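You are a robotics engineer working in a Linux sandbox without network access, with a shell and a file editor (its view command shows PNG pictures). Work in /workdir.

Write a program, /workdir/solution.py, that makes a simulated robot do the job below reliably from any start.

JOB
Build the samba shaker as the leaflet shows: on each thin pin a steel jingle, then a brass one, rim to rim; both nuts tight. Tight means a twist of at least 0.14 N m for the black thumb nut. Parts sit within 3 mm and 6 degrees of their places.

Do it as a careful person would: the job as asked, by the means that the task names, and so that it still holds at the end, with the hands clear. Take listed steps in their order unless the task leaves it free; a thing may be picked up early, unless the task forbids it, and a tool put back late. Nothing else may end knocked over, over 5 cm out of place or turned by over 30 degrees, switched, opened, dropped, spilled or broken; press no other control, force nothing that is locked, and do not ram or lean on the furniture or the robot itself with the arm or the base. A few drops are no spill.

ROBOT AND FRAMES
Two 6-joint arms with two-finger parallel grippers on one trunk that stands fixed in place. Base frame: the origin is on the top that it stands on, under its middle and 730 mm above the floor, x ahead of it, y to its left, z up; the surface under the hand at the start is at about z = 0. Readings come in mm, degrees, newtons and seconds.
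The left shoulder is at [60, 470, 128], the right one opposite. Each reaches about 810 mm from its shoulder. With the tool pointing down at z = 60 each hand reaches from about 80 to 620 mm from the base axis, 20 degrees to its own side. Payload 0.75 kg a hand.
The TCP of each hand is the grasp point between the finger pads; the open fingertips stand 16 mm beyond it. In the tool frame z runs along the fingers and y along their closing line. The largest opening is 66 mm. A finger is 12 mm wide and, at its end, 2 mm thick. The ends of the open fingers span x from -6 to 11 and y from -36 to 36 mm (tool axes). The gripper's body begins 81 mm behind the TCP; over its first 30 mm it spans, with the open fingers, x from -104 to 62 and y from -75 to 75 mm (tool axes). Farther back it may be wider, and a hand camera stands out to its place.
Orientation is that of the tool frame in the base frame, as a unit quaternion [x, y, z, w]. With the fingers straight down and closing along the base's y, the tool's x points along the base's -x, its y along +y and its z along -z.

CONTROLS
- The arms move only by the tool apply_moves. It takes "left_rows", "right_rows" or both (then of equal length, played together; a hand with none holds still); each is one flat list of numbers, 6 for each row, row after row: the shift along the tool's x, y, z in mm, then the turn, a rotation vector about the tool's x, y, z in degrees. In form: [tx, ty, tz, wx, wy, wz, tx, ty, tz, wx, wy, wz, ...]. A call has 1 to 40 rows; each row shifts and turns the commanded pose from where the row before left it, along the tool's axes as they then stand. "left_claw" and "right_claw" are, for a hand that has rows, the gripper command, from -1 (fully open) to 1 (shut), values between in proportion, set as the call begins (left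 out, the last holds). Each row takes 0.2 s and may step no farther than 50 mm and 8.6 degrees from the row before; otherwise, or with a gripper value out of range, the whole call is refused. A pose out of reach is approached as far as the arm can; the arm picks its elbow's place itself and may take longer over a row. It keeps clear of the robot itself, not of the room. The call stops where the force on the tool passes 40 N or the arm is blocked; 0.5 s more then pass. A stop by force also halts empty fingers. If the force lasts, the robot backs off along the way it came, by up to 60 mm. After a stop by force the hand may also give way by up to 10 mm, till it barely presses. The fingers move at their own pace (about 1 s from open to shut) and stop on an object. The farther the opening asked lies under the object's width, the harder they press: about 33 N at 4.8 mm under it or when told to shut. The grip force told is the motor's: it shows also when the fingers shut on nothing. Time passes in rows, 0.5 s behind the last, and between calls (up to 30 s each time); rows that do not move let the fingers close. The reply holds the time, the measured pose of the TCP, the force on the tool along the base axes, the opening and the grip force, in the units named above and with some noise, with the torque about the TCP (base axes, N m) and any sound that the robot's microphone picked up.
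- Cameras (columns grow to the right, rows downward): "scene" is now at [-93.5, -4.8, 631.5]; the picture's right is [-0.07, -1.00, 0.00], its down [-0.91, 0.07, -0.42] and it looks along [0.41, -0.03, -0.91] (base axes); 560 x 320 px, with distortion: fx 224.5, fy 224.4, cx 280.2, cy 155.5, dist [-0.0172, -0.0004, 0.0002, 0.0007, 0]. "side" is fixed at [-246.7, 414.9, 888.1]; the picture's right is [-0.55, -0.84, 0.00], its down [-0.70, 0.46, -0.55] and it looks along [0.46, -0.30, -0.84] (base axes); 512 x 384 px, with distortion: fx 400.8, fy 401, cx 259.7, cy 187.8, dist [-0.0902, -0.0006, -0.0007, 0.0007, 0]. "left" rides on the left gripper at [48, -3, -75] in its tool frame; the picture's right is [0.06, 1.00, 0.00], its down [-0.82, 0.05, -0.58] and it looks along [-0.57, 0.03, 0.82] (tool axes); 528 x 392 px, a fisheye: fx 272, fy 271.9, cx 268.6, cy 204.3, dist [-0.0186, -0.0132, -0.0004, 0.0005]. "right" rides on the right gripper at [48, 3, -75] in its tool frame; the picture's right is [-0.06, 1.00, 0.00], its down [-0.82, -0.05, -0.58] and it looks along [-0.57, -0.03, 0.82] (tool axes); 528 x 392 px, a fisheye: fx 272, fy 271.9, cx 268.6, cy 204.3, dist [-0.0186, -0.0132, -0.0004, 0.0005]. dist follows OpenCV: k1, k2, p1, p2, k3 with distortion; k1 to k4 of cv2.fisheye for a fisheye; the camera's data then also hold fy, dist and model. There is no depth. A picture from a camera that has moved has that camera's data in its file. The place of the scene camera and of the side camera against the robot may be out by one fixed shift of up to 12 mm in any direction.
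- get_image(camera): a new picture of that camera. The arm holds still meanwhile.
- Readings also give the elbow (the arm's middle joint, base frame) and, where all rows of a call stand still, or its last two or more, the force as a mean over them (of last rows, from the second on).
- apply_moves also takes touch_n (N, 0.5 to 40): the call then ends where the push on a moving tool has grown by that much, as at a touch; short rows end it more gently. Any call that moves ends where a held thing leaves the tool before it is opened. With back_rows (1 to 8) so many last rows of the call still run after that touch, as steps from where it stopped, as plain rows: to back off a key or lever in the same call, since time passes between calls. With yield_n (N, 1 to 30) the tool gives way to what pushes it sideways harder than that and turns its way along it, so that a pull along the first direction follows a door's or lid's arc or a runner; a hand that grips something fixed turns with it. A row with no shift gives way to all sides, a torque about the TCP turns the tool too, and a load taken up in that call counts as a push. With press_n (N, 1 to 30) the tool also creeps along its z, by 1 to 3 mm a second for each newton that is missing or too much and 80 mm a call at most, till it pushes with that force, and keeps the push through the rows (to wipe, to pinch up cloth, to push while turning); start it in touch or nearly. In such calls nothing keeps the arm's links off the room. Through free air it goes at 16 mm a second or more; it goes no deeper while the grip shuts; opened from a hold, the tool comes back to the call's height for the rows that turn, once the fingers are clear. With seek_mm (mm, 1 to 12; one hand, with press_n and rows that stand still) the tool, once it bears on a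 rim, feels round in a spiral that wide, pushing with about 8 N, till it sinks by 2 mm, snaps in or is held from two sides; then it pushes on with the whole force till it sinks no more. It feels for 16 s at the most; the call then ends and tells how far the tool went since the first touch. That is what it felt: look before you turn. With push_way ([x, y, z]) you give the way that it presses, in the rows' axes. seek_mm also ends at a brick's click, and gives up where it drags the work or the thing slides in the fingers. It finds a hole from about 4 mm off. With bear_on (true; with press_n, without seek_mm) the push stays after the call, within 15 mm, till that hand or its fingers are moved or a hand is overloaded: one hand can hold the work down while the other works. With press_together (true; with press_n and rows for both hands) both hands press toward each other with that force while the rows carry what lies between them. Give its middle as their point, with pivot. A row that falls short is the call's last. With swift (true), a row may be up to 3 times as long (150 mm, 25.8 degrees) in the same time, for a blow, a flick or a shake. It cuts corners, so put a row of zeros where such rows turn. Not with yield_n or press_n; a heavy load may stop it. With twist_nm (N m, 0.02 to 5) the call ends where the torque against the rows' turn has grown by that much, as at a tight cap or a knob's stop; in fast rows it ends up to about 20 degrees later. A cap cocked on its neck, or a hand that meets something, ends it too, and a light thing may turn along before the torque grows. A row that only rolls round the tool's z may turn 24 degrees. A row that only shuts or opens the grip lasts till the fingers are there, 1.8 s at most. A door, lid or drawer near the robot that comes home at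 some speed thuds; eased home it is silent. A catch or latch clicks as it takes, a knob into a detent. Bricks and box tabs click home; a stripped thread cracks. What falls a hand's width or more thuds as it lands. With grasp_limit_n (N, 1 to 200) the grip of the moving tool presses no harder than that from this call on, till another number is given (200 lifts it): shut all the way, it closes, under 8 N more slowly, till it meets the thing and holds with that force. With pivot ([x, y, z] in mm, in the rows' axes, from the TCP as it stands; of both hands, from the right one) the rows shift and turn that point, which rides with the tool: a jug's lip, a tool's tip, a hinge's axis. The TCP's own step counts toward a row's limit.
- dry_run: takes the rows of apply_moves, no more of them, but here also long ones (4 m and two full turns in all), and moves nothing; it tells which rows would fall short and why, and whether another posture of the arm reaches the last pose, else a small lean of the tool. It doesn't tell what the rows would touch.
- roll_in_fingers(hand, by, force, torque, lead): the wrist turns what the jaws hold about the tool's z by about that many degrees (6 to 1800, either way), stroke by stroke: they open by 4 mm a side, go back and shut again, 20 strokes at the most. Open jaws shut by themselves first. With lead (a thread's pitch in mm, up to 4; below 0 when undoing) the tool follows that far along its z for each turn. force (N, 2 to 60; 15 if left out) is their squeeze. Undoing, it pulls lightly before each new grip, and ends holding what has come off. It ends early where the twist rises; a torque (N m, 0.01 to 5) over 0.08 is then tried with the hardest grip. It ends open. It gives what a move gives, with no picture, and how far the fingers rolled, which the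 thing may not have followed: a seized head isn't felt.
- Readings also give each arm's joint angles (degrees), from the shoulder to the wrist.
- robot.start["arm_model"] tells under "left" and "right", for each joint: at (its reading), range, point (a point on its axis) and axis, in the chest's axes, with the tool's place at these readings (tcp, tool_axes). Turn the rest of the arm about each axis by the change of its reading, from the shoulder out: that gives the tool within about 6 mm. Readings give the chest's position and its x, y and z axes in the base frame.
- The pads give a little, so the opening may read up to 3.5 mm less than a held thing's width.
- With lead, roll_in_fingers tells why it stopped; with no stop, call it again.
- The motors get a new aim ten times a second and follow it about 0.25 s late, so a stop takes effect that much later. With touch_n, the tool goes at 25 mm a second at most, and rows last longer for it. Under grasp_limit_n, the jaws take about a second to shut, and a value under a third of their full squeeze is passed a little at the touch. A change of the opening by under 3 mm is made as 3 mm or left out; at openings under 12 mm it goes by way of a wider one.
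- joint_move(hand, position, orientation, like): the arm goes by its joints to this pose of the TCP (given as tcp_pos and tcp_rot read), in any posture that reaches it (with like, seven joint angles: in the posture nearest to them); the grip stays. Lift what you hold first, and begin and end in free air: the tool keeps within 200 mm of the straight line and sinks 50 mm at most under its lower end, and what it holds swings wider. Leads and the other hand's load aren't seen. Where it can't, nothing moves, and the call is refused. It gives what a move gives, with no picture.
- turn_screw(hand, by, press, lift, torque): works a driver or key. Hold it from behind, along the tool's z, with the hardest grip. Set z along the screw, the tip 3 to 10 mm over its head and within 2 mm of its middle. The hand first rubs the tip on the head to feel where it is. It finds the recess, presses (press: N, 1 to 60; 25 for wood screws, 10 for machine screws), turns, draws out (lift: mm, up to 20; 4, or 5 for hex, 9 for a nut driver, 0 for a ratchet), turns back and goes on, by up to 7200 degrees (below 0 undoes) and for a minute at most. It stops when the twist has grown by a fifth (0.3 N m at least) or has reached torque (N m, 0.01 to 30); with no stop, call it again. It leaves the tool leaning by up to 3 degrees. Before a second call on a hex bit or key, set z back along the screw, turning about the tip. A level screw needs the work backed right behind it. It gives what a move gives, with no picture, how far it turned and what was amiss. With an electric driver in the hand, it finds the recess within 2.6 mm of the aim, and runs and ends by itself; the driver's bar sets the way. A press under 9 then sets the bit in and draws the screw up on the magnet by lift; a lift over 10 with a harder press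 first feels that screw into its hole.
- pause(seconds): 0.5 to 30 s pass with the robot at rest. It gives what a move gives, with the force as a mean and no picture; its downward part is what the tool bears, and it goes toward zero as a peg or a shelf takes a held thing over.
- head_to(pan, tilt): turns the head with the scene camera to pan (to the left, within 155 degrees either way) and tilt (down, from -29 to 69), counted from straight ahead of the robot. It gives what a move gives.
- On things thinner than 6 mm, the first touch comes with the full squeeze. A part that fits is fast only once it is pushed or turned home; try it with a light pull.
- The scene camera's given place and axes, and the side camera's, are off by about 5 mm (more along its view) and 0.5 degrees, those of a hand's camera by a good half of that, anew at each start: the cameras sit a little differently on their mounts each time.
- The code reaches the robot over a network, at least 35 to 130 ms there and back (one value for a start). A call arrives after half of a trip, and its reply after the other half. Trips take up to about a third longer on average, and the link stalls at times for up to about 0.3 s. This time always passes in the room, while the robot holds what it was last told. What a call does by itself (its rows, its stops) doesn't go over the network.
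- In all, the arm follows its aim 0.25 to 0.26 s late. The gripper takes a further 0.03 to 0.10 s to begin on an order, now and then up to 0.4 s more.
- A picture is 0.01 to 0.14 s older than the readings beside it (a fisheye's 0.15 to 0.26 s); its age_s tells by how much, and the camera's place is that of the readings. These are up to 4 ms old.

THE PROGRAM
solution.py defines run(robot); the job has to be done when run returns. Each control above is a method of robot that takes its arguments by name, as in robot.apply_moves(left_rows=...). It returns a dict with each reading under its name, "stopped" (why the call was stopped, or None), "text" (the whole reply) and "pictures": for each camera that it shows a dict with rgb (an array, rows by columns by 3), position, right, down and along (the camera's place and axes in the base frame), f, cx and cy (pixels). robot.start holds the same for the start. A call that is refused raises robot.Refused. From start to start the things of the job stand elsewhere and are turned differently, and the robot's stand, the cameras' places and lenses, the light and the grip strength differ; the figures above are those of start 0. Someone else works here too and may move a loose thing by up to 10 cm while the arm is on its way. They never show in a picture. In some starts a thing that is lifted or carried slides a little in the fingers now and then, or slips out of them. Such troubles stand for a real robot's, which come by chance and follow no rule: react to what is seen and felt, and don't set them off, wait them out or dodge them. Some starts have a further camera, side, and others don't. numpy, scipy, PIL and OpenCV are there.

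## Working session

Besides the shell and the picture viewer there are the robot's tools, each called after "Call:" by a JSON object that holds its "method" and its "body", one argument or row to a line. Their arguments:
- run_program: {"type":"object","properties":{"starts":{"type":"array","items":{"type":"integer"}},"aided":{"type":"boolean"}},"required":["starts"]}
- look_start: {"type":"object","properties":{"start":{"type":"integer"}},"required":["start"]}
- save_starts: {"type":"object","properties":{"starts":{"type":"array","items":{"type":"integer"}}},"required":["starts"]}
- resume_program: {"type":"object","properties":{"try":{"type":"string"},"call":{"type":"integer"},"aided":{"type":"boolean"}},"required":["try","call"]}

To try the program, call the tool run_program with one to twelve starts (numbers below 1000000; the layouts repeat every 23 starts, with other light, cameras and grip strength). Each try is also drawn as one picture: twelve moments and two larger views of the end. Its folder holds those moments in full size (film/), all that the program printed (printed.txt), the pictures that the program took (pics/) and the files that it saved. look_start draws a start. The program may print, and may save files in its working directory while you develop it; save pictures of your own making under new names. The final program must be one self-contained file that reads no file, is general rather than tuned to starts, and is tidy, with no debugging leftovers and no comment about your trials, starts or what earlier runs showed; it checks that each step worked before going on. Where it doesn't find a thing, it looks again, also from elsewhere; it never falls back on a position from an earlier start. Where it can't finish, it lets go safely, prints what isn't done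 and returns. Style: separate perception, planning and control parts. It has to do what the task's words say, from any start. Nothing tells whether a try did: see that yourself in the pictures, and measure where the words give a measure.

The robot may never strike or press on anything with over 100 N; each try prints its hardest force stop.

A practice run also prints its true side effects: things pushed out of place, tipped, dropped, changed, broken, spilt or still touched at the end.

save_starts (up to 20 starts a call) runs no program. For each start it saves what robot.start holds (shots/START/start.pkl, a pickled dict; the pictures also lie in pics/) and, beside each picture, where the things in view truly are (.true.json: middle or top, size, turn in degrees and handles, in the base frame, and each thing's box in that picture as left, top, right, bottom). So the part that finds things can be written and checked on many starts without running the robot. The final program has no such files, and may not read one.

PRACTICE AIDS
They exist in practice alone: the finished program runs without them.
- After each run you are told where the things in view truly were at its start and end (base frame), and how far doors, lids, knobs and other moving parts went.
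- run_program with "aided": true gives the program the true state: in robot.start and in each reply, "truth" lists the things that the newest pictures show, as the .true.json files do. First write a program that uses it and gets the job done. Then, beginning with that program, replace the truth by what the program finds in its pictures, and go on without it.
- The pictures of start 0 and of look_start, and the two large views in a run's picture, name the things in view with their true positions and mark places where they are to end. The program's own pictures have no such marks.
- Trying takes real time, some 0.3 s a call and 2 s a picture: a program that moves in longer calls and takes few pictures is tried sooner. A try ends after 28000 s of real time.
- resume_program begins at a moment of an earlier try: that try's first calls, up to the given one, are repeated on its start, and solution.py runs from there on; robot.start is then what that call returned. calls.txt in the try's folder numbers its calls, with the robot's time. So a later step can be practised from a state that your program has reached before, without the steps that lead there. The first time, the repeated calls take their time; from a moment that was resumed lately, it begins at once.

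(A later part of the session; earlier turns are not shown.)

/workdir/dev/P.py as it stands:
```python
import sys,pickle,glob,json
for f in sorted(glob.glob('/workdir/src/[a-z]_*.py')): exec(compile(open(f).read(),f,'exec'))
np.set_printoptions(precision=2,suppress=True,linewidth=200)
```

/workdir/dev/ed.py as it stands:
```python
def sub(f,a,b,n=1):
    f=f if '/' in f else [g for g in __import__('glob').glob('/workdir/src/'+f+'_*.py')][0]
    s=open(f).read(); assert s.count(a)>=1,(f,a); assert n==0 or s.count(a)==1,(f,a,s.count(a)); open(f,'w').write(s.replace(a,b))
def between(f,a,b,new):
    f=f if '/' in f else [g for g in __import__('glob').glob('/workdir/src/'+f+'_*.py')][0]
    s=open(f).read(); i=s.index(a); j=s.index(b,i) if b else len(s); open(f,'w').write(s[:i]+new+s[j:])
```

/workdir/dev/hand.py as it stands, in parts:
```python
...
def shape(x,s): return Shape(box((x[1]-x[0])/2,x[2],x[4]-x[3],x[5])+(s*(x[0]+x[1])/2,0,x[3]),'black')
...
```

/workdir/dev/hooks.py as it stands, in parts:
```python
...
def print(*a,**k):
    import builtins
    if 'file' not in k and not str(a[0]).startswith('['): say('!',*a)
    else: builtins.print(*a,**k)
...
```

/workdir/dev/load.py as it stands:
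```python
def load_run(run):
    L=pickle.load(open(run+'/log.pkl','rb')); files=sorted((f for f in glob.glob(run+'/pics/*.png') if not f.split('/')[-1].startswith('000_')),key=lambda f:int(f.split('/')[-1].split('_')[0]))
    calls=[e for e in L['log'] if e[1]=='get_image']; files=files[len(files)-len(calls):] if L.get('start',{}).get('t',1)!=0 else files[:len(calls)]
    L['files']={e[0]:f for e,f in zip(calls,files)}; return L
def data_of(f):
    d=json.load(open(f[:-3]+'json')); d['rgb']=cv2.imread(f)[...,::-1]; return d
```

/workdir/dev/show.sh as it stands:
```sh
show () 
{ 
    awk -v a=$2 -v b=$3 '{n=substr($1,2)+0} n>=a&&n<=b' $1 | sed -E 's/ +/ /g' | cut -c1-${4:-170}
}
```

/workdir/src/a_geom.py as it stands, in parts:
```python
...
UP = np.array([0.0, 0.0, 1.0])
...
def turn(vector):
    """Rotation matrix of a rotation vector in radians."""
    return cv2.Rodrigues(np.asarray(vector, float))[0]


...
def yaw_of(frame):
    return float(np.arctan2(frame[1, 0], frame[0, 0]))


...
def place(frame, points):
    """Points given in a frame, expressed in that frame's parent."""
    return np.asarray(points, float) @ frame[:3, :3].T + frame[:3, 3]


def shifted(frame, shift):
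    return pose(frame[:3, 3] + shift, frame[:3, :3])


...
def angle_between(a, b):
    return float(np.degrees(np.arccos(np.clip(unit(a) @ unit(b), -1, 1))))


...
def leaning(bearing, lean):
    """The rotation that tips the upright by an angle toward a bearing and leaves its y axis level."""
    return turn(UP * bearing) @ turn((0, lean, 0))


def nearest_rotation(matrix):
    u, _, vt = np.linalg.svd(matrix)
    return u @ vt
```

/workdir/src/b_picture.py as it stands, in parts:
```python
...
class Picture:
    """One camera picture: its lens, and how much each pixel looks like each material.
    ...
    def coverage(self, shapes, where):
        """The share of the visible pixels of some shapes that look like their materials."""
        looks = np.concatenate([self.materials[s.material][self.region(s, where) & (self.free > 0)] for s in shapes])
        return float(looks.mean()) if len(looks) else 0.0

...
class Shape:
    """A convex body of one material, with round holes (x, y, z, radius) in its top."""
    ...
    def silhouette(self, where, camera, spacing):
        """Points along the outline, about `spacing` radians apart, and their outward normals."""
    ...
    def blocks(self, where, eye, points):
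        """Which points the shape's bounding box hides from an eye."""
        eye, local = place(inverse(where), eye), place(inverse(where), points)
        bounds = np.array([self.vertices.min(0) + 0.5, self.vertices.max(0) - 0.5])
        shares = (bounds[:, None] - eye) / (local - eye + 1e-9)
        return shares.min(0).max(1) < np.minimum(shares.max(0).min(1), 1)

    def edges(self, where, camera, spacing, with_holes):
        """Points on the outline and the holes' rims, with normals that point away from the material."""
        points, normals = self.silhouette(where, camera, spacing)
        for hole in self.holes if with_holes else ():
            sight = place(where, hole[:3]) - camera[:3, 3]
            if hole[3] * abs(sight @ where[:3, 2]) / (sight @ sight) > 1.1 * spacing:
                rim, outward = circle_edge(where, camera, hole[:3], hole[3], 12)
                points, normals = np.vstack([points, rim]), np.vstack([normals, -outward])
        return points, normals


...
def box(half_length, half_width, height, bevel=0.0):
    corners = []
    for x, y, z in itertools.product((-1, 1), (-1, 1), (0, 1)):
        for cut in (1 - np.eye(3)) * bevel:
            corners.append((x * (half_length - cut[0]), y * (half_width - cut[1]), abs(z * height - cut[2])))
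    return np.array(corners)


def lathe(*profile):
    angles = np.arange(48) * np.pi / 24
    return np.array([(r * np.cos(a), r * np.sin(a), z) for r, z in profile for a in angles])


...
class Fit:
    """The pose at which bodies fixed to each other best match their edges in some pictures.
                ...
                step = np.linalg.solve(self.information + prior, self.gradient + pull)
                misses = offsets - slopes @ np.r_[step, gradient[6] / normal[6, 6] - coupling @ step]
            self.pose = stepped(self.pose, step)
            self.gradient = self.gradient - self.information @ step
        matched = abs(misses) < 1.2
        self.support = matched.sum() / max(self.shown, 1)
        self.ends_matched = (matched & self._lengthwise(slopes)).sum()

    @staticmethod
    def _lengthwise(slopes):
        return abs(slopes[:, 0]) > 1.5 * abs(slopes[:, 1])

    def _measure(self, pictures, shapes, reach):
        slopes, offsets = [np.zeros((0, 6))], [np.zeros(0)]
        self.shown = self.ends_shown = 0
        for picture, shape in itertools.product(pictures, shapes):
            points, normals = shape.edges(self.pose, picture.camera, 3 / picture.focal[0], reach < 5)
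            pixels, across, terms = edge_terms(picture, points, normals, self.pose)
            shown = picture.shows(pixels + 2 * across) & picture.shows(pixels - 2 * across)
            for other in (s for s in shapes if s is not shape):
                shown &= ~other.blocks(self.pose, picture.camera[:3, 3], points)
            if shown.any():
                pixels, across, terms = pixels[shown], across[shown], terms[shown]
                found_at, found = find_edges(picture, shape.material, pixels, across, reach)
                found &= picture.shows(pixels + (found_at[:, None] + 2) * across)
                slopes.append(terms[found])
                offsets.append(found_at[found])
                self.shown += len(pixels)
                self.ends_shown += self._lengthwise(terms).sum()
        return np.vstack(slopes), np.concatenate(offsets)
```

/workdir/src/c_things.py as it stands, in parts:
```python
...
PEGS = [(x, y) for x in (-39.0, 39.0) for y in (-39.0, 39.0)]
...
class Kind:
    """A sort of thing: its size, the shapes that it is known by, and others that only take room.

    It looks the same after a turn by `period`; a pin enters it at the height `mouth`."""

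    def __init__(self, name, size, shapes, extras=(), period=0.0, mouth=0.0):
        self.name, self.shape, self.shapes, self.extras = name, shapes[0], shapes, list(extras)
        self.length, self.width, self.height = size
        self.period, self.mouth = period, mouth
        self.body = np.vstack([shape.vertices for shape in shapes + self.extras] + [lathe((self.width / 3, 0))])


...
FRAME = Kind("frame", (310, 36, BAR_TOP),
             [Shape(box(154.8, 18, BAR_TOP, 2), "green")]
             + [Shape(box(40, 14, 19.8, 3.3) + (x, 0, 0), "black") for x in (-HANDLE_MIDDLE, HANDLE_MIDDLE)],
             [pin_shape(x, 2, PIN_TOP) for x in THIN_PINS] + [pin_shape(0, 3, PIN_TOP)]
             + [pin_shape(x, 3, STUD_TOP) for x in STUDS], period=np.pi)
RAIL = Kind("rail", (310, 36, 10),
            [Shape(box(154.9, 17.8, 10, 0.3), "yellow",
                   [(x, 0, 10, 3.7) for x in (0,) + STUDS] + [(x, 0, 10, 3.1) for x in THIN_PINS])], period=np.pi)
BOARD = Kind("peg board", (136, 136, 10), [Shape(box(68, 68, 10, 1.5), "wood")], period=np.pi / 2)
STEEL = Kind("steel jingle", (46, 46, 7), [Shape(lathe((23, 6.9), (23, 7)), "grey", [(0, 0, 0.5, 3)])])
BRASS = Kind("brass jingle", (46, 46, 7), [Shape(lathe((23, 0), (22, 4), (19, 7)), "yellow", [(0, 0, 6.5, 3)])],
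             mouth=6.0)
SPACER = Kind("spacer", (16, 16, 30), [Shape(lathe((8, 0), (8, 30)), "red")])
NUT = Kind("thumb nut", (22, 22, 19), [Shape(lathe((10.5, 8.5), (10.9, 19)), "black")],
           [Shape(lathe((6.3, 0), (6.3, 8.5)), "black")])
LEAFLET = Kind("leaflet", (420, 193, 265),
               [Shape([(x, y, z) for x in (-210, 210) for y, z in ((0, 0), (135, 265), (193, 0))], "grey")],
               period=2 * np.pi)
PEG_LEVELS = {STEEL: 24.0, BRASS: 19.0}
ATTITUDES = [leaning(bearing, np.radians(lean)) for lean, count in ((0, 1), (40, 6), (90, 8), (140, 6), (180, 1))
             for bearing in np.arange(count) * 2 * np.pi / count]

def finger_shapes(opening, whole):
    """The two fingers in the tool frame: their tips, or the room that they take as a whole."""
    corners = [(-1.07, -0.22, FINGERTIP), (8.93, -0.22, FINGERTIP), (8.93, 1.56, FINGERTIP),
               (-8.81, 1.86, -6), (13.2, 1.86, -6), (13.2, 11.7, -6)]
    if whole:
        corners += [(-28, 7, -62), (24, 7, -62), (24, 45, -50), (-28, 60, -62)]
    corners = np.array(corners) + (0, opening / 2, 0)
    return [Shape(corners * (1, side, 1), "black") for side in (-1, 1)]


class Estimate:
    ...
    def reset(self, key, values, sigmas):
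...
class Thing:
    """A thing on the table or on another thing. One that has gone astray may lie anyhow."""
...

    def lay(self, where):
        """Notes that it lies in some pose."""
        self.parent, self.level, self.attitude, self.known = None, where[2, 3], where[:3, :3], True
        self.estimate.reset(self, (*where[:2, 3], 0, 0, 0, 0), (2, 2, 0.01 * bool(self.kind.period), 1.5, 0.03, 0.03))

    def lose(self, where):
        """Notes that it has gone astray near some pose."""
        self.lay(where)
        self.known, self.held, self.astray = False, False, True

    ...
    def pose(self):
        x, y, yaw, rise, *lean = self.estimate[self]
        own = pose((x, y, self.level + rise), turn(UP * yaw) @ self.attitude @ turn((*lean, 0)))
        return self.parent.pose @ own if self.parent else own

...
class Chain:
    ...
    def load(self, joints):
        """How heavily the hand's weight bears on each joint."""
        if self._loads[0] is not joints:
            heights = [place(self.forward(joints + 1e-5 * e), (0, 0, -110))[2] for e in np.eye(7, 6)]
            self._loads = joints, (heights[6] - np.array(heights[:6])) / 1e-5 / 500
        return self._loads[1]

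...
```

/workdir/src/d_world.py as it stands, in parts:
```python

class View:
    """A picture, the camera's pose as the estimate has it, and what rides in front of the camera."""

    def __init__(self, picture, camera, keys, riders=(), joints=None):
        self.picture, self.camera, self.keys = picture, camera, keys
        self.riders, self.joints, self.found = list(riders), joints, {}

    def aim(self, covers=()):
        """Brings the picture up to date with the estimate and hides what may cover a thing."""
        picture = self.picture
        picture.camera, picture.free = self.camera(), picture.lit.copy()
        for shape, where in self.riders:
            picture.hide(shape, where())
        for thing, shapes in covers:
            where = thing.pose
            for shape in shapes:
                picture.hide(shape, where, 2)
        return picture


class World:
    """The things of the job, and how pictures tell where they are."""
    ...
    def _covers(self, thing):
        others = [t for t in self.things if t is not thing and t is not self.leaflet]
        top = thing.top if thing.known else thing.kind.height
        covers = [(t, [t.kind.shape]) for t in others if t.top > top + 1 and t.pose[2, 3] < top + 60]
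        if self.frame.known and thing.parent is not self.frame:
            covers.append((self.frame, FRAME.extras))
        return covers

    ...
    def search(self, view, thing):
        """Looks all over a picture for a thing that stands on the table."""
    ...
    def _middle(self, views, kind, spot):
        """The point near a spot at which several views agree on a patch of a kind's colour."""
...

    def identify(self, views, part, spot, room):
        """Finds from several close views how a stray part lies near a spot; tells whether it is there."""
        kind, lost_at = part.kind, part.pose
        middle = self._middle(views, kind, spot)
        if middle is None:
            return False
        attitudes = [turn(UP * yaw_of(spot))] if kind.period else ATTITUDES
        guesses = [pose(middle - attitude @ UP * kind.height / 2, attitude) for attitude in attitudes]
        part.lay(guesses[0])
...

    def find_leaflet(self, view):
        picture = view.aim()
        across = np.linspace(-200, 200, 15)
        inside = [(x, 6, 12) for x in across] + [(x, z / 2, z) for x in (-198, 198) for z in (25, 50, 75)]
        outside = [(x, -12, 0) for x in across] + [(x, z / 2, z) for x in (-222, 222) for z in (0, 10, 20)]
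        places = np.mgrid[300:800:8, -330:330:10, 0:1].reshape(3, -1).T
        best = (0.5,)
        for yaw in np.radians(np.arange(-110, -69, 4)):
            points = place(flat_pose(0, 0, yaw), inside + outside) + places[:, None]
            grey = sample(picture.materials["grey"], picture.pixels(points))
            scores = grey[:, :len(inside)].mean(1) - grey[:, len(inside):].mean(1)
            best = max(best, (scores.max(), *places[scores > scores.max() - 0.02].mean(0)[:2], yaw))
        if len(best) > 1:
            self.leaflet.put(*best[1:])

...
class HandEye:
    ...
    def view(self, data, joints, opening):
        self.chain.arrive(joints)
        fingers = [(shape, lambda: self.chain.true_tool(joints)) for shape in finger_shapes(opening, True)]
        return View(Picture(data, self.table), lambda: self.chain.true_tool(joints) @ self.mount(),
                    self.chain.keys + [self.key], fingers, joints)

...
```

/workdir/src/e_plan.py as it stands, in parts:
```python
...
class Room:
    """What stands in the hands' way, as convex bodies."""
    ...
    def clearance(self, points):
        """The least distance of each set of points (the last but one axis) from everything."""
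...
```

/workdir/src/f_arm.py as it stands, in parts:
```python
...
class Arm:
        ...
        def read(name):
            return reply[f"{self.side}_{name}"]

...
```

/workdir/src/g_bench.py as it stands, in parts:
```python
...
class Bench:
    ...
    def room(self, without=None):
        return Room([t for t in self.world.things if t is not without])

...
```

View /workdir/view/m1.png

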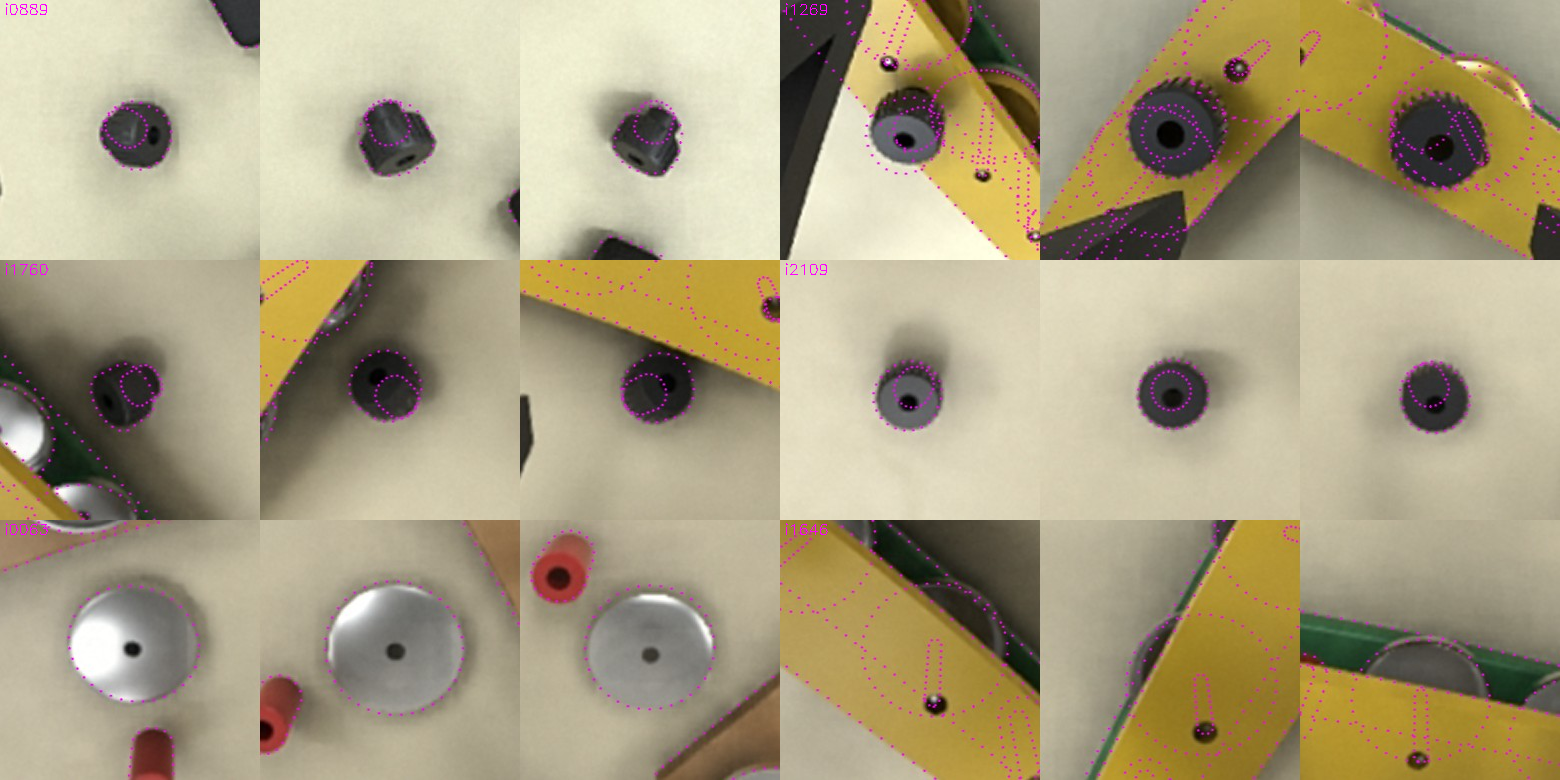

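```bash
cd /workdir && . dev/show.sh; show runs/023_start11/log.txt 685 712 150; echo; show runs/023_start2/log.txt 596 618 150; echo; show runs/023_start3/log.txt 645 705 150; echo; show runs/023_start3/log.txt 1231 1282 150
```

```text
[685] look left z 106 peg 1.00 | rai 1.00 [-0.3 -0.4 -0.1] | fra 0.98 [-0.5 -0. 0. ]
[685] ! IDENT spacer True [238.1 171.1 7.9] lean 90 | 0.95/0.95@90 0.95/0.95@90 0.56/0.67@115 | truth [239, 171, 7] tilt 90 yaw -109
[685] PLAN t=989 spacer at +135 mm along the frame cost 24.3 left tilt 55 from [223.8 175.9 7.8] head 0 210 to [293.2 154.9 12. ] via [120. 150. 0.] l
[688] look left z 97 peg 0.98 | fra 0.91 [-0.4 -0.8 0.4]
[688] measure spa 1.00 [-0.2 0.4 -0.4]
[691] look left z 32 fra 0.75 [ 0.4 -0.2 -0.8]
[691] measure spa 0.87 [-0.5 0.1 -3. ]
[699] settle False 7 [-0.7 -1.2 0.9] rot [-0.2 0.4 0.3]
[700] opening 0 -> 14.0
[703] look left z 101 hold 0.96/0.98 [18. 0. 25.] tilt [-54.8 -0.2] peg 0.96 | fra 0.94 [ 0.7 -0.8 0.8]
[706] look left z 113 hold 0.96/0.91 [19.2 -0. 25.5] tilt [-55. -0.4] rai 0.77 [ 0.2 -0.3 0.6] | fra 0.95 [ 0.3 -0.1 0.6] | spa 0.96 [ 0.1 -0.1 -0.1]
[708] dip [-1. -3.3 7.4] rot [-1.4 -0.2 -0.3] F [1.1 1.1 3. ]
[709] opening 24 -> 23.8

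[596] look right z 107 peg 1.00 | fra 0.61 [ 0. -0.4 -0.5] | rai 0.54 [ 0.3 -0.7 -0.1]
[596] ! IDENT thumb nut True [ 258.7 -213.2 10.6] lean 89 | 0.74/0.74@89 0.50/0.58@36 0.49/0.58@5 | truth [260, -215, 11] tilt 90 yaw -159
[596] PLAN t=900 thumb nut at -135 mm along the frame cost 7.3 right tilt 95 from [ 261.9 -222.1 10.4] head 15 0 to [ 212.9 -180.2 57.4] via [ 70. -15
[599] look right z 102 fra 0.54 [-0.3 -0.2 -0.5] | rai!!! 0.50 [ 0.3 -0.5 -0.3]
[599] measure thu 0.69 [ 0.4 -1.2 1.8]
[602] look right z 43 fra 0.53 [0.2 0.6 0.4] | rai!!! 0.25 [ 0.5 -0. -0.1] | spa 0.93 [-0.7 -0.1 0.3]
[602] measure thu!!! 0.44 [ 2.5 -1.3 6. ]
[602] measure thu 0.58 [ 4.8 -3.8 9.8]
[605] look right z 50 peg 0.86 | fra 0.59 [0.6 0.3 0.1] | rai!!! 0.24 [ 0.6 -0. -0.5]
[605] measure thu 0.65 [0.4 0.1 3.3]
[606] settle True 0 [0.3 0.4 0.2] rot [-0.3 -0.4 0. ]
[607] opening 0 -> 20.2
[610] look right z 106 hold 0.46/0.62 [14.8 -0. 9.1] tilt [-85.4 0.1] peg 0.77 | fra 0.52 [ 0. 0.3 -0.4] | rai!!! 0.34 [ 0.4 -0.1 -0.2]
[613] look right z 106 hold 0.54/0.74 [14.8 -0. 9.1] tilt [-85.4 0.1] 
[615] dip [-0.9 2.7 7.6] rot [ 1.3 0.2 -0.2] F [-0.2 -3.1 7.3]
[616] opening 30 -> 30.1

[645] look right z 109 peg 0.75 | fra 0.83 [-0.8 -0. 0.1] | spa 0.92 [-0.5 -0.1 0.1]
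[645] ! IDENT spacer True [476.9 -96. 5.9] lean 90 | 0.84/0.88@90 0.83/0.88@90 0.63/0.76@114 | truth [478, -98, 7] tilt 90 yaw -102
[645] PLAN t=1070 spacer at -135 mm along the frame cost 5.9 right tilt 105 from [462.2 -93. 5.9] head 0 0 to [ 263.2 -136.5 12. ] via [ 70. -150. 8.]
[648] look right z 105 peg 0.97 
[648] measure spa 1.00 [ 1.4 -0.8 -2.5]
[651] look right z 36 peg 0.76 
[651] measure spa 1.00 [ 0.5 -0.4 0.5]
[656] settle True 4 [ 0.5 -0.1 0.4] rot [-2.3 0.9 -2.6]
[657] opening 0 -> 13.9
[660] look right z 111 hold 0.81/1.00 [25. -0.2 7.7] tilt [-75.2 2.4] peg 0.97 
[663] look right z 106 hold 0.91/1.00 [25. -0.2 7.7] tilt [-75.1 2.3] rai 0.79 [-1.9 0.5 -1.2]
[665] dip [ 6. 14.1 -3.2] rot [-3.5 -7.6 -1.6] F [ 0.7 -3. 4.6]
[666] opening 24 -> 23.9
[669] overview missing ['spacer']
[672] look right z 107 peg 0.91 | rai!!! 0.91 [-1. -0.1 0.1] | fra 0.98 [-0.4 0.7 -0.2] | spa 0.92 [0.7 0.2 0.5]
[675] look right z 109 peg 0.79 | peg 1.00 | rai 0.55 [ 0.4 0.5 -0.1] | fra 0.99 [ 0.2 0.5 -0.3]
[678] look right z 106 rai 0.94 [-0.4 0.7 0.2] | fra 0.76 [-0.2 0.1 -0.2]
[678] ! IDENT spacer True [ 88.6 -133.2 4.5] lean 89 | 0.90/0.98@91 0.90/0.97@90 0.52/0.70@59 | truth [89, -134, 7] tilt 90 yaw -81
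[678] PLAN t=1138 spacer at -135 mm along the frame cost 18.0 right tilt -45 from [ 73.8 -135.5 4.3] head 180 285 to [ 262.8 -136. 12. ] via [ 370. -3
[681] look right z 106 
[681] measure spa 1.00 [-0.8 0. 0.9]
[684] look right z 37 rai!!! 0.47 [-1. 0.3 -0.1]
[684] measure spa 1.00 [-0.6 -0.1 0.9]
[692] settle False 7 [2.5 6. 1.8] rot [-5.1 10.9 5.1]
[693] opening 0 -> 13.9
[696] look right z 111 hold 0.72/0.90 [-6.1 -2.4 32.7] tilt [32.7 5.1] 
[699] look right z 120 hold 0.66/0.90 [-3.8 -2.4 36.1] tilt [26.1 4.8] peg 1.00 | rai 0.78 [1.1 0.8 1.1] | fra 0.69 [-0.9 -0.6 0.4]
[701] dip [5. 3.6 9.1] rot [4.5 0.7 1.4] F [-5.2 -1.2 -0.2]
[702] opening 24 -> 23.9
[705] overview missing ['spacer']

[1231] look right z 105 
[1231] ! IDENT thumb nut True [ -57.8 -144.8 9.2] lean 92 | 0.72/0.76@92 0.44/0.57@22 0.40/0.45@169 | truth [-58, -145, 11] tilt 90 yaw 17
[1231] PLAN t=2374 thumb nut at -135 mm along the frame cost 3.3 right tilt 95 from [ -55. -153.9 9.5] head 0 0 to [ 262. -135.4 57.4] via [ 70. -150.
[1234] look right z 101 
[1234] measure thu 0.78 [ 0.1 -1. 2.2]
[1237] look right z 40 
[1237] measure thu 0.75 [ 0.4 -0.8 2. ]
[1245] settle False 7 [3.1 9. 0.8] rot [ -6.8 -17.9 -2.1]
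[1246] opening 0 -> 20.8
[1249] look right z 106 hold 0.65/0.65 [22.6 -0.3 11.9] tilt [-83.8 0.9] fra 0.99 [-0.2 0.9 0.1] | rai 0.88 [-0.2 0.5 0.1] | spa 0.92 [ 0.7 -0.8 0.5]
[1252] look right z 109 hold 0.67/0.65 [22.7 -0.3 11.9] tilt [-83.8 0.9] 
[1257] dip [2. 4.4 0.9] rot [-2.1 -2.7 -1.4] F [ 0.7 -5.2 9.1]
[1258] opening 30 -> 29.8
[1261] overview missing ['spacer', 'thumb nut']
[1264] look right z 105 peg 0.93 | fra 0.97 [-0.4 0.4 -0.5] | rai 0.84 [-0.4 0.2 -0.3] | spa 0.92 [0.6 0.1 0.9]
[1267] look right z 110 fra 0.97 [ 0.7 0.1 -0.4] | rai 0.73 [-0.4 0.3 0.2]
[1270] look right z 110 
[1270] ! IDENT thumb nut True [ 62.8 -140.1 9.4] lean 90 | 0.74/0.77@90 0.52/0.64@15 0.48/0.58@31 | truth [63, -141, 11] tilt 90 yaw 71
[1270] PLAN t=2450 thumb nut at -135 mm along the frame cost 24.3 right tilt -40 from [ 71.7 -143.3 9.4] head 165 345 to [ 261.9 -135.1 57.4] via [ 12
[1274] look right z 96 peg!!! 0.42 | fra 0.99 [-0.3 0.3 -0.9] | rai!!! 0.48 [-0.1 0.2 -0.9] | spa 1.00 [ 0.1 -0. 0. ]
[1274] measure thu 0.85 [0.2 0.3 1. ]
[1277] look right z 38 peg!!! 0.19 | fra 0.91 [ 0.1 0.5 -0.7] | rai 0.92 [ 0.1 -0.1 -0.8] | spa 1.00 [-0. 0.1 0. ]
[1277] measure thu!!! 0.55 [-0.4 0.5 0.1]
[1277] measure thu!!! 0.59 [-0.6 0.9 -0.3]
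[1277] ! Trying again: the thumb nut is not where it was
[1278] opening 47.7 -> 47.7
[1282] overview missing ['spacer', 'thumb nut']
```

```bash
cd /workdir && cat > dev/q4.py <<'E'
import re,glob,numpy as np,collections
D=collections.defaultdict(list)
for f in sorted(glob.glob('runs/02[23]_*/log.txt')):
    k=0; stray=False; last=''
    for l in open(f):
        if 'IDENT' in l: stray=True
        if 'PLAN' in l: k=0; s=stray; stray=False
        m=re.search(r'\[(\d+)\]\s+measure (\w+)(!!!)? ([\d.]+) \[(.*)\]',l)
        if m and 'PLAN' not in l:
            v=np.array(m[5].split(),float)
            if not s: D[m[2],min(k,1)].append((float(m[4]),np.hypot(*v[:2]),v[2],f[5:-8]+':'+m[1]+(m[3] or '')))
            k+=1
for k in sorted(D):
    a=np.array([d[:3] for d in D[k]]); print(k,len(a),'sup',np.percentile(a[:,0],[0,5,25,50]).round(2),'xy',np.percentile(a[:,1],[50,90,100]).round(1),'z',np.percentile(a[:,2],[0,5,50,95,100]).round(1))
    print('    ',[(d[3],d[0],round(d[1],1),d[2]) for d in D[k] if d[0]<0.72 or d[1]>3.5 or abs(d[2])>4.5])
E
python3 dev/q4.py | sed 's/np.float64//g'
```

```text
('bra', 0) 32 sup [0.58 0.63 0.69 0.78] xy [ 1.2  2.3 10.3] z [-1.6 -0.7 -0.2  0.5  1.1]
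     [('022_start3:163', 0.64, (1.0), (-0.4)), ('022_start3:202', 0.65, (1.4), (-0.2)), ('022_start3:234', 0.66, (1.1), (0.1)), ('022_start5:325', 0.61, (0.8), (0.2)), ('022_start6:240', 0.7, (1.1), (-0.2)), ('022_start7:308', 0.7, (1.6), (-0.3)), ('022_start7:352', 0.82, (8.8), (0.7)), ('023_start11:220', 0.68, (1.7), (-0.1)), ('023_start2:261', 0.69, (0.8), (-0.5)), ('023_start2:333', 0.69, (1.4), (0.1)), ('023_start3:334', 0.64, (2.1), (-0.1)), ('023_start3:395', 0.58, (10.3), (-0.7)), ('023_start3:553', 0.96, (7.2), (-1.6))]
('bra', 1) 33 sup [0.63 0.67 0.78 0.81] xy [0.8 1.3 7.1] z [-0.8 -0.4  0.5  0.9  1.6]
     [('022_start3:166', 0.69, (0.9), (0.3)), ('022_start7:348', 0.69, (7.1), (-0.8)), ('022_start7:355', 0.63, (0.7), (1.6)), ('023_start11:294', 0.67, (0.6), (1.1)), ('023_start3:398', 0.66, (0.0), (-0.8))]
('spa', 0) 22 sup [0.7  0.86 0.94 0.97] xy [1.3 3.7 4.6] z [-0.4 -0.3 -0.2  0.1  0.5]
     [('022_start3:331', 1.0, (3.7), (-0.3)), ('022_start5:363', 1.0, (3.8), (-0.1)), ('022_start5:428', 1.0, (4.6), (-0.2)), ('023_start2:368', 0.7, (0.5), (-0.2)), ('023_start3:616', 1.0, (3.6), (0.5))]
('spa', 1) 22 sup [0.78 0.89 0.94 0.96] xy [0.3 0.4 0.7] z [-1.1 -0.8 -0.4 -0.2 -0.2]
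     []
('ste', 0) 41 sup [0.67 0.7  0.76 0.8 ] xy [0.7 2.1 9. ] z [-5.1 -0.9 -0.2  0.4  0.7]
     [('022_start5:37', 0.67, (0.2), (-0.5)), ('022_start5:119', 0.98, (9.0), (-0.1)), ('023_start11:71', 0.7, (0.4), (-0.8)), ('023_start2:160', 0.7, (1.6), (-0.3)), ('023_start3:231', 0.93, (0.4), (-5.1)), ('023_start3:302', 0.75, (3.8), (0.2))]
('ste', 1) 45 sup [0.29 0.31 0.73 0.77] xy [ 0.3  0.8 18.1] z [-1.1 -0.7  0.   0.8  3.9]
     [('022_start3:99', 0.69, (0.2), (0.2)), ('022_start4:135', 0.7, (0.0), (0.3)), ('022_start4:180!!!', 0.29, (17.8), (3.9)), ('022_start4:186!!!', 0.38, (18.1), (1.7)), ('022_start4:196!!!', 0.29, (15.0), (-1.1)), ('022_start4:205!!!', 0.29, (16.5), (-0.9)), ('023_start11:40', 0.69, (0.3), (0.7)), ('023_start11:74', 0.69, (0.2), (-0.1)), ('023_start11:174', 0.69, (0.2), (-0.3))]
('thu', 0) 16 sup [0.82 0.84 0.97 1.  ] xy [1.1 3.2 5.7] z [-0.4 -0.3  0.   0.2  0.4]
     [('022_start3:431', 1.0, (5.7), (0.2)), ('022_start6:606', 1.0, (3.6), (0.4))]
('thu', 1) 16 sup [0.75 0.76 0.8  0.82] xy [0.4 0.5 1.2] z [-0.8 -0.6 -0.2  0.2  0.4]
     []
```

```bash
cd /workdir && . dev/show.sh; for f in runs/02[23]_*/log.txt; do echo $f $(grep -E "inspect" $f | sed -E 's/\[([0-9]+)\] +inspect ([0-9.]+) (None)?.*/\2\3/' | tr '\n' ' '); done; show runs/023_start11/log.txt 1245 1290 170
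```

```text
runs/022_start1/log.txt 0.82 0.80 0.76 0.79 0.71 0.72 0.73 0.77 0.84 0.81 0.86 0.97 0.84 0.81 0.84 0.64 0.84 0.76
runs/022_start3/log.txt 0.76 0.81 0.87 0.87 0.67 0.72 0.84 0.68 0.81 0.78 0.83 0.92 0.04None 0.02None 0.02None
runs/022_start4/log.txt 0.77 0.89 0.82
runs/022_start5/log.txt 0.86 0.88 0.86 0.78 0.73 0.72 0.78 0.76 0.81 0.84 0.87 0.91 0.72 0.81 0.80 0.59 0.84 0.84
runs/022_start6/log.txt 0.76 0.80 0.78 0.88 0.74 0.73 0.70 0.72 0.76 0.70 0.86 0.94 0.79 0.82 0.76 0.55 0.77 0.80
runs/022_start7/log.txt 0.95 0.81 0.75 0.81 0.71 0.72 0.74 0.77 0.83 0.74 0.84 0.90 0.80 0.80 0.85 0.55 0.78 0.85
runs/023_start0/log.txt
runs/023_start11/log.txt 0.77 0.68 0.73 0.71 0.72 0.78 0.70 0.65 0.89 0.87 0.86 0.93 0.85 0.81 0.80 0.00None 0.00None 0.02None 0.81 0.83 0.96
runs/023_start2/log.txt 0.77 0.85 0.64 0.75 0.64 0.66 0.69 0.70 0.94 0.93 0.82 0.76 0.81 0.94 0.80 0.86 0.85 0.62 0.80 0.92
runs/023_start3/log.txt 0.76 0.78 0.65 0.76 0.75 0.77 0.92 0.95 0.85 0.84 0.89 0.82
[1247] settle True 2 [ 0. -0.3 -0.6] rot [-0.7 0.3 0.6]
[1248] opening 0 -> 20.7
[1251] look left z 106 hold 0.91/0.94 [ 4.7 0.1 24.1] tilt [-13.5 -0.2] fra 0.98 [-0.5 -0.3 -0.2] | rai 0.93 [-0.3 -0.3 -0.3] | spa 0.69 [ 0.7 -0. 0.7]
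[1254] opening 66 -> 65.5
[1255] ! Trying again: DROP thumb nut at [287.2 100. 89.7]
[1256] opening 30 -> 29.7
[1257] opening 37.7 -> 37.5
[1259] overview missing ['thumb nut']
[1260] overview missing ['thumb nut']
[1263] look left z 108 fra 0.53 [-0.4 -0.8 -0.1] | rai!!! 0.38 [0.3 0.1 0.4]
[1266] look left z 102 peg 0.90 | rai 0.95 [-0.4 0.5 0.5]
[1269] look left z 108 peg 1.00 | rai 0.86 [-0.1 -0.2 0.4]
[1269] ! IDENT thumb nut True [287.6 97.4 63.7] lean 32 | 0.57/0.57@32 0.53/0.54@27 0.43/0.46@36 | truth [289, 99, 61] tilt 0 yaw 101
[1269] PLAN t=1860 thumb nut at +135 mm along the frame cost 6.1 left tilt 13 from [286.2 92.6 55.6] head 0 225 to [294.6 155.6 57.4] 
[1272] look left z 104 peg 1.00 | fra 0.98 [-0. 0. -0.] | rai 0.91 [-0.3 -0.4 0.4]
[1272] measure thu 0.82 [-0.5 -0.6 -3.5]
[1275] look left z 99 peg 1.00 | fra 1.00 [0.3 0.1 0. ] | rai 0.92 [-0.1 -0.3 0.4]
[1275] measure thu 0.74 [ 0.2 0.1 -1.9]
[1278] settle True 2 [-0.4 0.2 -0.4] rot [ 0.3 -0. 0.3]
[1279] opening 0 -> 20.7
[1282] look left z 111 hold 0.91/0.94 [ 2.1 0.2 24. ] tilt [-13.5 -0.1] peg 1.00 | fra 0.91 [-0. 0.1 0. ] | rai 0.89 [-0.3 -0.1 0.1]
[1285] look left z 109 hold 0.89/0.92 [ 2.1 0.2 24. ] tilt [-13.6 -0.1] peg 0.97 | peg 0.96 | fra 0.96 [ 0.5 -0.1 0.1] | rai 0.74 [-0.1 0.2 0.2]
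[1289] look left z 95 hold 0.86/0.92 [ 2. 0.2 24.1] tilt [-13.7 -0.1] fra 0.93 [ 0.3 -0.1 -0.1] | rai 0.75 [-0.5 0.7 0.3]
```

```bash
cd /workdir && cat > /tmp/e1.py <<'E'
exec(open('dev/ed.py').read())
sub('a','''def nearest_rotation(''','''def leeway(attitude, aside, rise, lean, yaw):
    """Covariance of a step in the axes of a body, from sigmas that count level and upright."""
    axes = np.kron(np.eye(2), attitude)
    return axes.T @ np.diag(np.square((aside, aside, rise, lean, lean, yaw))) @ axes


def nearest_rotation(''')
sub('b','''    def edges(self, where, camera, spacing, with_holes):''','''    def encloses(self, where, camera, points):
        """Which points a camera sees inside the shape's outline."""
        _, normals = self.silhouette(where, camera, 0.02)
        return ((points - camera[:3, 3]) @ normals.T).max(1) < 0.3

    def edges(self, where, camera, spacing, with_holes):''')
sub('b','''                shown &= ~other.blocks(self.pose, picture.camera[:3, 3], points)
''','''                shown &= ~(other.encloses(self.pose, picture.camera, points) if other.material == shape.material
                           else other.blocks(self.pose, picture.camera[:3, 3], points))
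''')
sub('c','''    It looks the same after a turn by `period`; a pin enters it at the height `mouth`."""

    def __init__(self, name, size, shapes, extras=(), period=0.0, mouth=0.0):''','''    It looks the same after a turn by `period`, a pin enters it at the height `mouth`,
    and on level ground it leans by one of the angles in `rests`."""

    def __init__(self, name, size, shapes, extras=(), period=0.0, mouth=0.0, rests=(0,)):''')
sub('c','''        self.period, self.mouth = period, mouth
        self.body = np.vstack([shape.vertices for shape in shapes + self.extras] + [lathe((self.width / 3, 0))])
''','''        self.period, self.mouth, self.rests = period, mouth, rests
        self.body = np.vstack([shape.vertices for shape in shapes + self.extras] + [lathe((self.width / 4, 0))])

    def attitudes(self, leans, yaw):
        """Attitudes all round with the given leans in degrees; a long thing's is always flat."""
        if self.period:
            return [turn(UP * yaw)]
        counts = [1 + round(7 * np.sin(np.radians(lean))) for lean in leans]
        return [leaning(bearing, np.radians(lean)) for lean, count in zip(leans, counts)
                for bearing in np.arange(count) * 2 * np.pi / count]
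''')
between('c','BOARD = Kind(','LEAFLET = Kind(','''BOARD = Kind("peg board", (136, 136, 10), [Shape(box(68, 68, 10, 1.5), "wood")],
             [Shape(lathe((9, 10), (9, 24.5), (3, 32)) + (x, y, 0), "wood") for x, y in PEGS], period=np.pi / 2)
STEEL = Kind("steel jingle", (46, 46, 7), [Shape(lathe((23, 6.9), (23, 7)), "grey", [(0, 0, 0.5, 3)])], rests=(0, 180))
BRASS = Kind("brass jingle", (46, 46, 7), [Shape(lathe((23, 0), (22, 4), (19, 7)), "yellow", [(0, 0, 6.5, 3)])],
             mouth=6.0, rests=(0, 180))
SPACER = Kind("spacer", (16, 16, 30), [Shape(lathe((8, 0), (8, 30)), "red")], rests=(0, 90))
NUT = Kind("thumb nut", (22, 22, 19),
           [Shape(lathe((10.5, 8.5), (10.9, 19)), "black"), Shape(lathe((6.3, 0), (6.3, 8.5)), "black")],
           rests=(0, 54, 90, 180))
''')
between('c','ATTITUDES = [','\n\ndef finger_shapes','')
between('c','    def lay(self, where):','    def lose(','''    def lay(self, where, on_table=False):
        """Notes that it lies in some pose; on the bare table its height and lean are beyond doubt."""
        self.parent, self.level, self.attitude, self.known = None, where[2, 3], where[:3, :3], True
        self.estimate.reset(self, (*where[:2, 3], 0, 0, 0, 0), (2, 2, 0.03, *np.array([1.5, 0.03, 0.03]) * (not on_table)))

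''')
between('d','    def identify(','    def find_leaflet(','''    @staticmethod
    def _best_fit(pictures, kind, room, middle, yaw):
        """The pose that best explains the pictures, its merit and whether it rests on the bare table.

        Poses at rest are preferred, and each is marked down as far as it floats or cuts into something."""
        def fitted(guess, rise, lean, bonus):
            fit = Fit(pictures, kind.shapes, guess, leeway(guess[:3, :3], 8, rise, lean, 0.3), 19)
            body = place(fit.pose, kind.body)
            self_fits.append((fit.support + bonus - 0.02 * abs(min(room.clearance(body), body[:, 2].min())), fit))
            return fit.pose, fit.support + bonus - 0.02 * abs(min(room.clearance(body), body[:, 2].min())), rise < 1

        def centred(attitude):
            return pose(middle - attitude @ UP * kind.height / 2, attitude)

        options = [fitted(centred(attitude), 8, 0.3, 0) for attitude in kind.attitudes((0, 40, 90, 140, 180), yaw)]
        for attitude in kind.attitudes(kind.rests, yaw):
            options.append(fitted(centred(attitude), 8, 0.001, 0.06))
            height = place(options[-1][0], kind.body)[:, 2].min()
            if abs(height) < 6:
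                options.append(fitted(shifted(options[-1][0], -UP * height), 0.01, 0.001, 0.12))
        return max(options, key=lambda option: option[1])

    def identify(self, views, part, spot, room):
        """Finds from several close views how a stray part lies near a spot; tells whether it is there."""
        kind, lost_at = part.kind, part.pose
        middle = self._middle(views, kind, spot)
        if middle is None:
            return False
        part.lay(pose(middle - UP * kind.height / 2))
        pictures = [view.aim(self._covers(part)) for view in views]
        where, merit, on_table = self._best_fit(pictures, kind, room, middle, yaw_of(spot))
        if merit < 0.5 or np.mean([p.coverage(kind.shapes, where) for p in pictures]) < 0.33:
            part.lose(lost_at)
            return False
        if kind is SPACER and where[2, 2] < -0.1:
            where = where @ pose(UP * kind.height, turn((0, np.pi, 0)))
        if not kind.period:
            lean = np.radians(angle_between(where[:3, 2], UP))
            where = pose(where[:3, 3], leaning(np.arctan2(where[1, 2], where[0, 2]), lean))
        part.lay(where, on_table)
        return True

''')
sub('d','class View:','self_fits=[]\nclass View:')
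E
python3 /tmp/e1.py && cat > dev/ident.py <<'E'
exec(open('dev/P.py').read()); exec(open('dev/load.py').read())
import time
KN={k.name:k for k in (FRAME,RAIL,BOARD,STEEL,BRASS,SPACER,NUT,LEAFLET)}
def cases(run):
    L=load_run(run); last=None
    for e in L['ident']:
        t=[x for x in L['log'] if x[0]==e['views'][-1]][0][3].get('truth') or []; t=t['things'] if isinstance(t,dict) else t
        t=[x for x in t if e['kind'] in x['name']]; t=min(t,key=lambda x:np.linalg.norm(x['centre'][:2]-e['spot'][:2,3]),default=None)
        if t and np.linalg.norm(t['centre'][:2]-e['spot'][:2,3])>45: t=None
        key=(e['kind'],t and tuple(np.round(t['centre'])),None if t else tuple((e['spot'][:2,3]/30).round()))
        yield L,e,t,key
def scene(L,e):
    W=World(); W.everything=[]; W.frame.known=False
    for name,p,onf in e['things']:
        k=KN[name]; t={FRAME:W.frame,LEAFLET:W.leaflet}.get(k) or Thing(W.estimate,k); t.lay(p); W.everything.append(t)
    views=[View(Picture(data_of(L['files'][n]),e['table']),(lambda c=c:c),[],[(s,(lambda t=t:t)) for s in finger_shapes(65.5,True)]) for n,c,t in zip(e['views'],e['cameras'],e['tools'])]
    part=Thing(W.estimate,KN[e['kind']]); part.lose(e['spot']); return W,views,part
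if __name__=='__main__':
  for run in sys.argv[2:]:
    seen={}
    for L,e,t,key in cases(run):
        seen[key]=seen.get(key,0)+1
        if seen[key]>(2 if t and t['tilt']==54 else 1) or sys.argv[1] not in e['kind']+'*': continue
        W,views,part=scene(L,e); self_fits.clear(); t0=time.time()
        r=W.identify(views,part,e['spot'],Room(W.things)); mid=place(part.pose,UP*part.kind.height/2)
        fits=sorted(self_fits,key=lambda e:-e[0]); shown=[]
        for m,f in fits:
            if all(angle_between(f.pose[:3,2],g.pose[:3,2])>20 for _,g in shown): shown.append((m,f))
        print(run[-3:],e['n'],e['kind'][:5],r,(mid-t['centre']).round(0) if t and r else '','lean %.0f/%s'%(angle_between(part.pose[:3,2],UP),t and int(t['tilt'])),'|',' '.join('%.2f/%.2f@%.0f'%(m,f.support,angle_between(f.pose[:3,2],UP)) for m,f in shown[:3]),'%.0fs'%(time.time()-t0),flush=True)
E
export OMP_NUM_THREADS=1 OPENBLAS_NUM_THREADS=1; (python3 dev/ident.py '*' runs/023_start11 runs/023_start2 > /tmp/o1 2>&1 & python3 dev/ident.py '*' runs/023_start3 > /tmp/o2 2>&1; wait); cat /tmp/o1 /tmp/o2
```

```text
t11 98 steel True [-1.  1. -2.] lean 22/22 | 0.72/0.75@22 0.66/0.72@157 0.52/0.53@0 1s
t11 249 brass True  lean 37/None | 0.78/0.79@37 0.61/0.65@143 0.38/0.39@13 1s
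t11 318 brass True [1. 0. 1.] lean 42/45 | 0.77/0.82@42 0.70/0.78@141 0.33/0.55@34 1s
t11 388 brass True [ 1.  1. -0.] lean 0/0 | 0.97/0.85@0 0.66/0.70@180 0.35/0.57@22 1s
t11 484 space True [-1.  1.  1.] lean 90/90 | 1.10/0.98@90 1.10/0.98@90 0.70/0.79@111 1s
t11 517 space True [1. 2. 0.] lean 0/0 | 1.11/0.99@0 0.99/0.99@180 0.47/0.50@157 1s
t11 581 space True [ 1. -1.  1.] lean 90/90 | 1.11/0.99@90 1.11/0.99@90 0.57/0.67@113 1s
t11 618 space True [1. 2. 0.] lean 0/0 | 1.12/1.00@0 1.00/1.00@180 0.47/0.50@159 1s
t11 685 space True [-1.  0.  1.] lean 90/90 | 1.07/0.95@90 1.07/0.95@90 0.65/0.74@110 1s
t11 722 space True [-1. -0.  1.] lean 90/90 | 1.10/0.98@90 1.10/0.98@90 0.44/0.59@66 1s
t11 754 space True [-1.  0. -0.] lean 0/180 | 1.11/0.99@0 0.99/1.00@180 0.46/0.49@158 1s
t11 825 rail True [-1.  1.  0.] lean 0/0 | 0.84/0.72@0 0s
t11 889 thumb True [1. 0. 1.] lean 54/54 | 1.06/0.94@54 0.70/0.58@54 0.69/0.57@90 3s
t11 1033 thumb True [ 1.  3. -0.] lean 90/90 | 1.05/0.93@90 0.61/0.49@90 0.61/0.49@54 3s
t11 1103 thumb True [ 2.  2. -1.] lean 0/0 | 1.06/0.94@0 0.77/0.81@25 0.77/0.88@180 3s
t11 1269 thumb True [-1.  0. -1.] lean 0/0 | 0.63/0.61@0 0.51/0.53@24 0.50/0.54@34 2s
t11 1359 thumb True [ 0.  2. -1.] lean 90/90 | 0.96/0.92@90 0.61/0.49@54 0.56/0.44@90 3s
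t11 1395 thumb False  lean 0/None |  0s
t11 1411 thumb True [ 0. -0. -0.] lean 90/90 | 0.99/0.87@90 0.64/0.52@90 0.60/0.48@54 3s
t11 1445 thumb True [-1.  0. -0.] lean 90/90 | 1.08/0.96@90 0.71/0.59@54 0.69/0.69@0 3s
t11 1474 thumb True [-1. -1. -0.] lean 90/90 | 0.97/0.85@90 0.64/0.52@90 0.62/0.50@54 3s
t11 1524 thumb True [-1.  0. -1.] lean 0/0 | 0.93/0.81@0 0.72/0.84@180 0.68/0.56@54 3s
rt2 64 steel True [-0.  2. -1.] lean 20/20 | 0.77/0.81@20 0.62/0.70@159 0.42/0.40@0 1s
rt2 220 brass True [-2.  2.  1.] lean 20/22 | 0.76/0.77@20 0.56/0.66@163 0.37/0.52@23 1s
rt2 464 space True [-1.  2.  1.] lean 90/90 | 1.09/0.97@90 1.09/0.97@90 0.32/0.51@133 1s
rt2 496 space True  lean 0/None | 1.12/1.00@0 0.98/1.00@180 0.42/0.43@28 1s
rt2 596 thumb True [-1.  2. -0.] lean 90/90 | 1.01/0.89@90 0.65/0.53@54 0.64/0.52@54 3s
rt2 628 thumb True [-1.  2. -0.] lean 90/90 | 1.06/0.94@90 0.68/0.56@54 0.64/0.69@129 3s
rt2 666 thumb True [-2.  3. -1.] lean 0/0 | 0.91/0.79@0 0.73/0.61@54 0.70/0.81@180 3s
rt2 819 thumb True [-0.  3.  1.] lean 54/54 | 1.05/0.93@54 0.79/0.78@0 0.69/0.78@167 3s
rt3 63 steel True [-2.  1. -0.] lean 0/180 | 0.74/0.62@0 0.61/0.62@172 0.30/0.54@31 1s
rt3 93 steel True [-2.  1. -0.] lean 0/180 | 0.71/0.59@0 0.68/0.56@180 0.30/0.54@32 1s
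rt3 138 steel True [-4.  0. -1.] lean 0/0 | 0.94/0.82@0 0.68/0.73@180 0.22/0.24@58 1s
rt3 200 steel False  lean 0/16 | 0.47/0.41@0 0.38/0.43@180 0.22/0.27@129 1s
rt3 269 steel True [-5. -0. -2.] lean 0/0 | 0.88/0.85@0 0.69/0.73@170 0.19/0.24@55 1s
rt3 361 brass True [-1.  2. -0.] lean 11/14 | 0.64/0.68@11 0.54/0.59@168 0.26/0.48@158 1s
rt3 415 brass True [-1.  2. -1.] lean 180/177 | 0.81/0.75@180 0.61/0.63@8 0.41/0.50@155 1s
rt3 445 brass True [-2.  1. -0.] lean 180/180 | 1.10/0.98@180 0.81/0.85@0 0.31/0.45@131 1s
rt3 474 brass True [-40.  13. -13.] lean 0/39 | 0.63/0.58@0 0.39/0.44@180 0.27/0.46@21 1s
rt3 506 brass True [-0.  2.  0.] lean 0/0 | 0.73/0.68@0 0.46/0.50@180 0.23/0.53@154 1s
rt3 575 brass True [-1.  2. -0.] lean 180/180 | 1.00/0.88@180 0.75/0.74@0 0.26/0.42@54 1s
rt3 645 space True [-1.  2. -1.] lean 90/90 | 0.90/0.88@90 0.90/0.88@90 0.69/0.80@109 1s
rt3 678 space True [-0.  1. -2.] lean 90/90 | 0.95/0.96@90 0.94/0.95@90 0.55/0.72@63 1s
rt3 714 space True [-2.  2.  0.] lean 90/90 | 1.00/0.95@90 1.00/0.95@90 0.35/0.51@116 1s
rt3 1137 rail True [-2.  1.  0.] lean 0/0 | 0.79/0.67@0 0s
rt3 1211 thumb False  lean 0/None | 0.38/0.59@82 0.34/0.48@90 0.34/0.56@66 3s
rt3 1220 thumb False  lean 0/None | 0.35/0.54@54 0.23/0.35@180 0.19/0.33@90 3s
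rt3 1231 thumb True [ 0.  0. -2.] lean 90/90 | 0.88/0.85@90 0.65/0.53@90 0.60/0.48@90 4s
rt3 1270 thumb True [-0.  1. -2.] lean 90/90 | 0.98/0.95@90 0.66/0.54@54 0.64/0.52@54 3s
rt3 1455 thumb True [-1.  1. -1.] lean 0/0 | 0.87/0.75@0 0.71/0.82@180 0.69/0.57@54 3s
rt3 1664 thumb True [-2.  1.  1.] lean 54/54 | 0.62/0.50@54 0.46/0.46@152 0.44/0.32@54 3s
rt3 1673 thumb True [-2.  1.  1.] lean 54/54 | 0.54/0.42@54 0.45/0.48@153 0.43/0.31@54 3s
rt3 1684 thumb False  lean 0/None |  0s
rt3 1693 thumb False  lean 0/None |  0s
rt3 1702 thumb False  lean 0/None |  0s
rt3 1721 thumb False  lean 0/None | 0.14/0.24@90 0.06/0.15@180 -0.02/0.27@115 2s
rt3 1751 thumb False  lean 0/None | 0.43/0.31@90 0.40/0.41@29 0.30/0.33@101 2s
rt3 1827 thumb False  lean 0/None | 0.07/0.11@90 0.05/0.16@54 0.04/0.14@171 3s
rt3 1846 thumb False  lean 0/None | 0.11/0.25@90 0.08/0.22@90 0.05/0.17@180 2s
rt3 2023 thumb False  lean 0/None | -0.03/0.00@90 -0.03/0.00@90 -0.05/0.00@54 2s
rt3 2080 thumb True [-3.  1. -3.] lean 0/0 | 0.79/0.78@0 0.73/0.81@180 0.64/0.52@54 3s
rt3 2109 thumb True [-2.  1. -3.] lean 0/0 | 0.75/0.75@0 0.74/0.81@180 0.69/0.57@54 3s
rt3 2263 thumb True [-4. -1. -1.] lean 0/0 | 1.12/1.00@0 0.83/0.96@180 0.82/0.83@21 3s
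```

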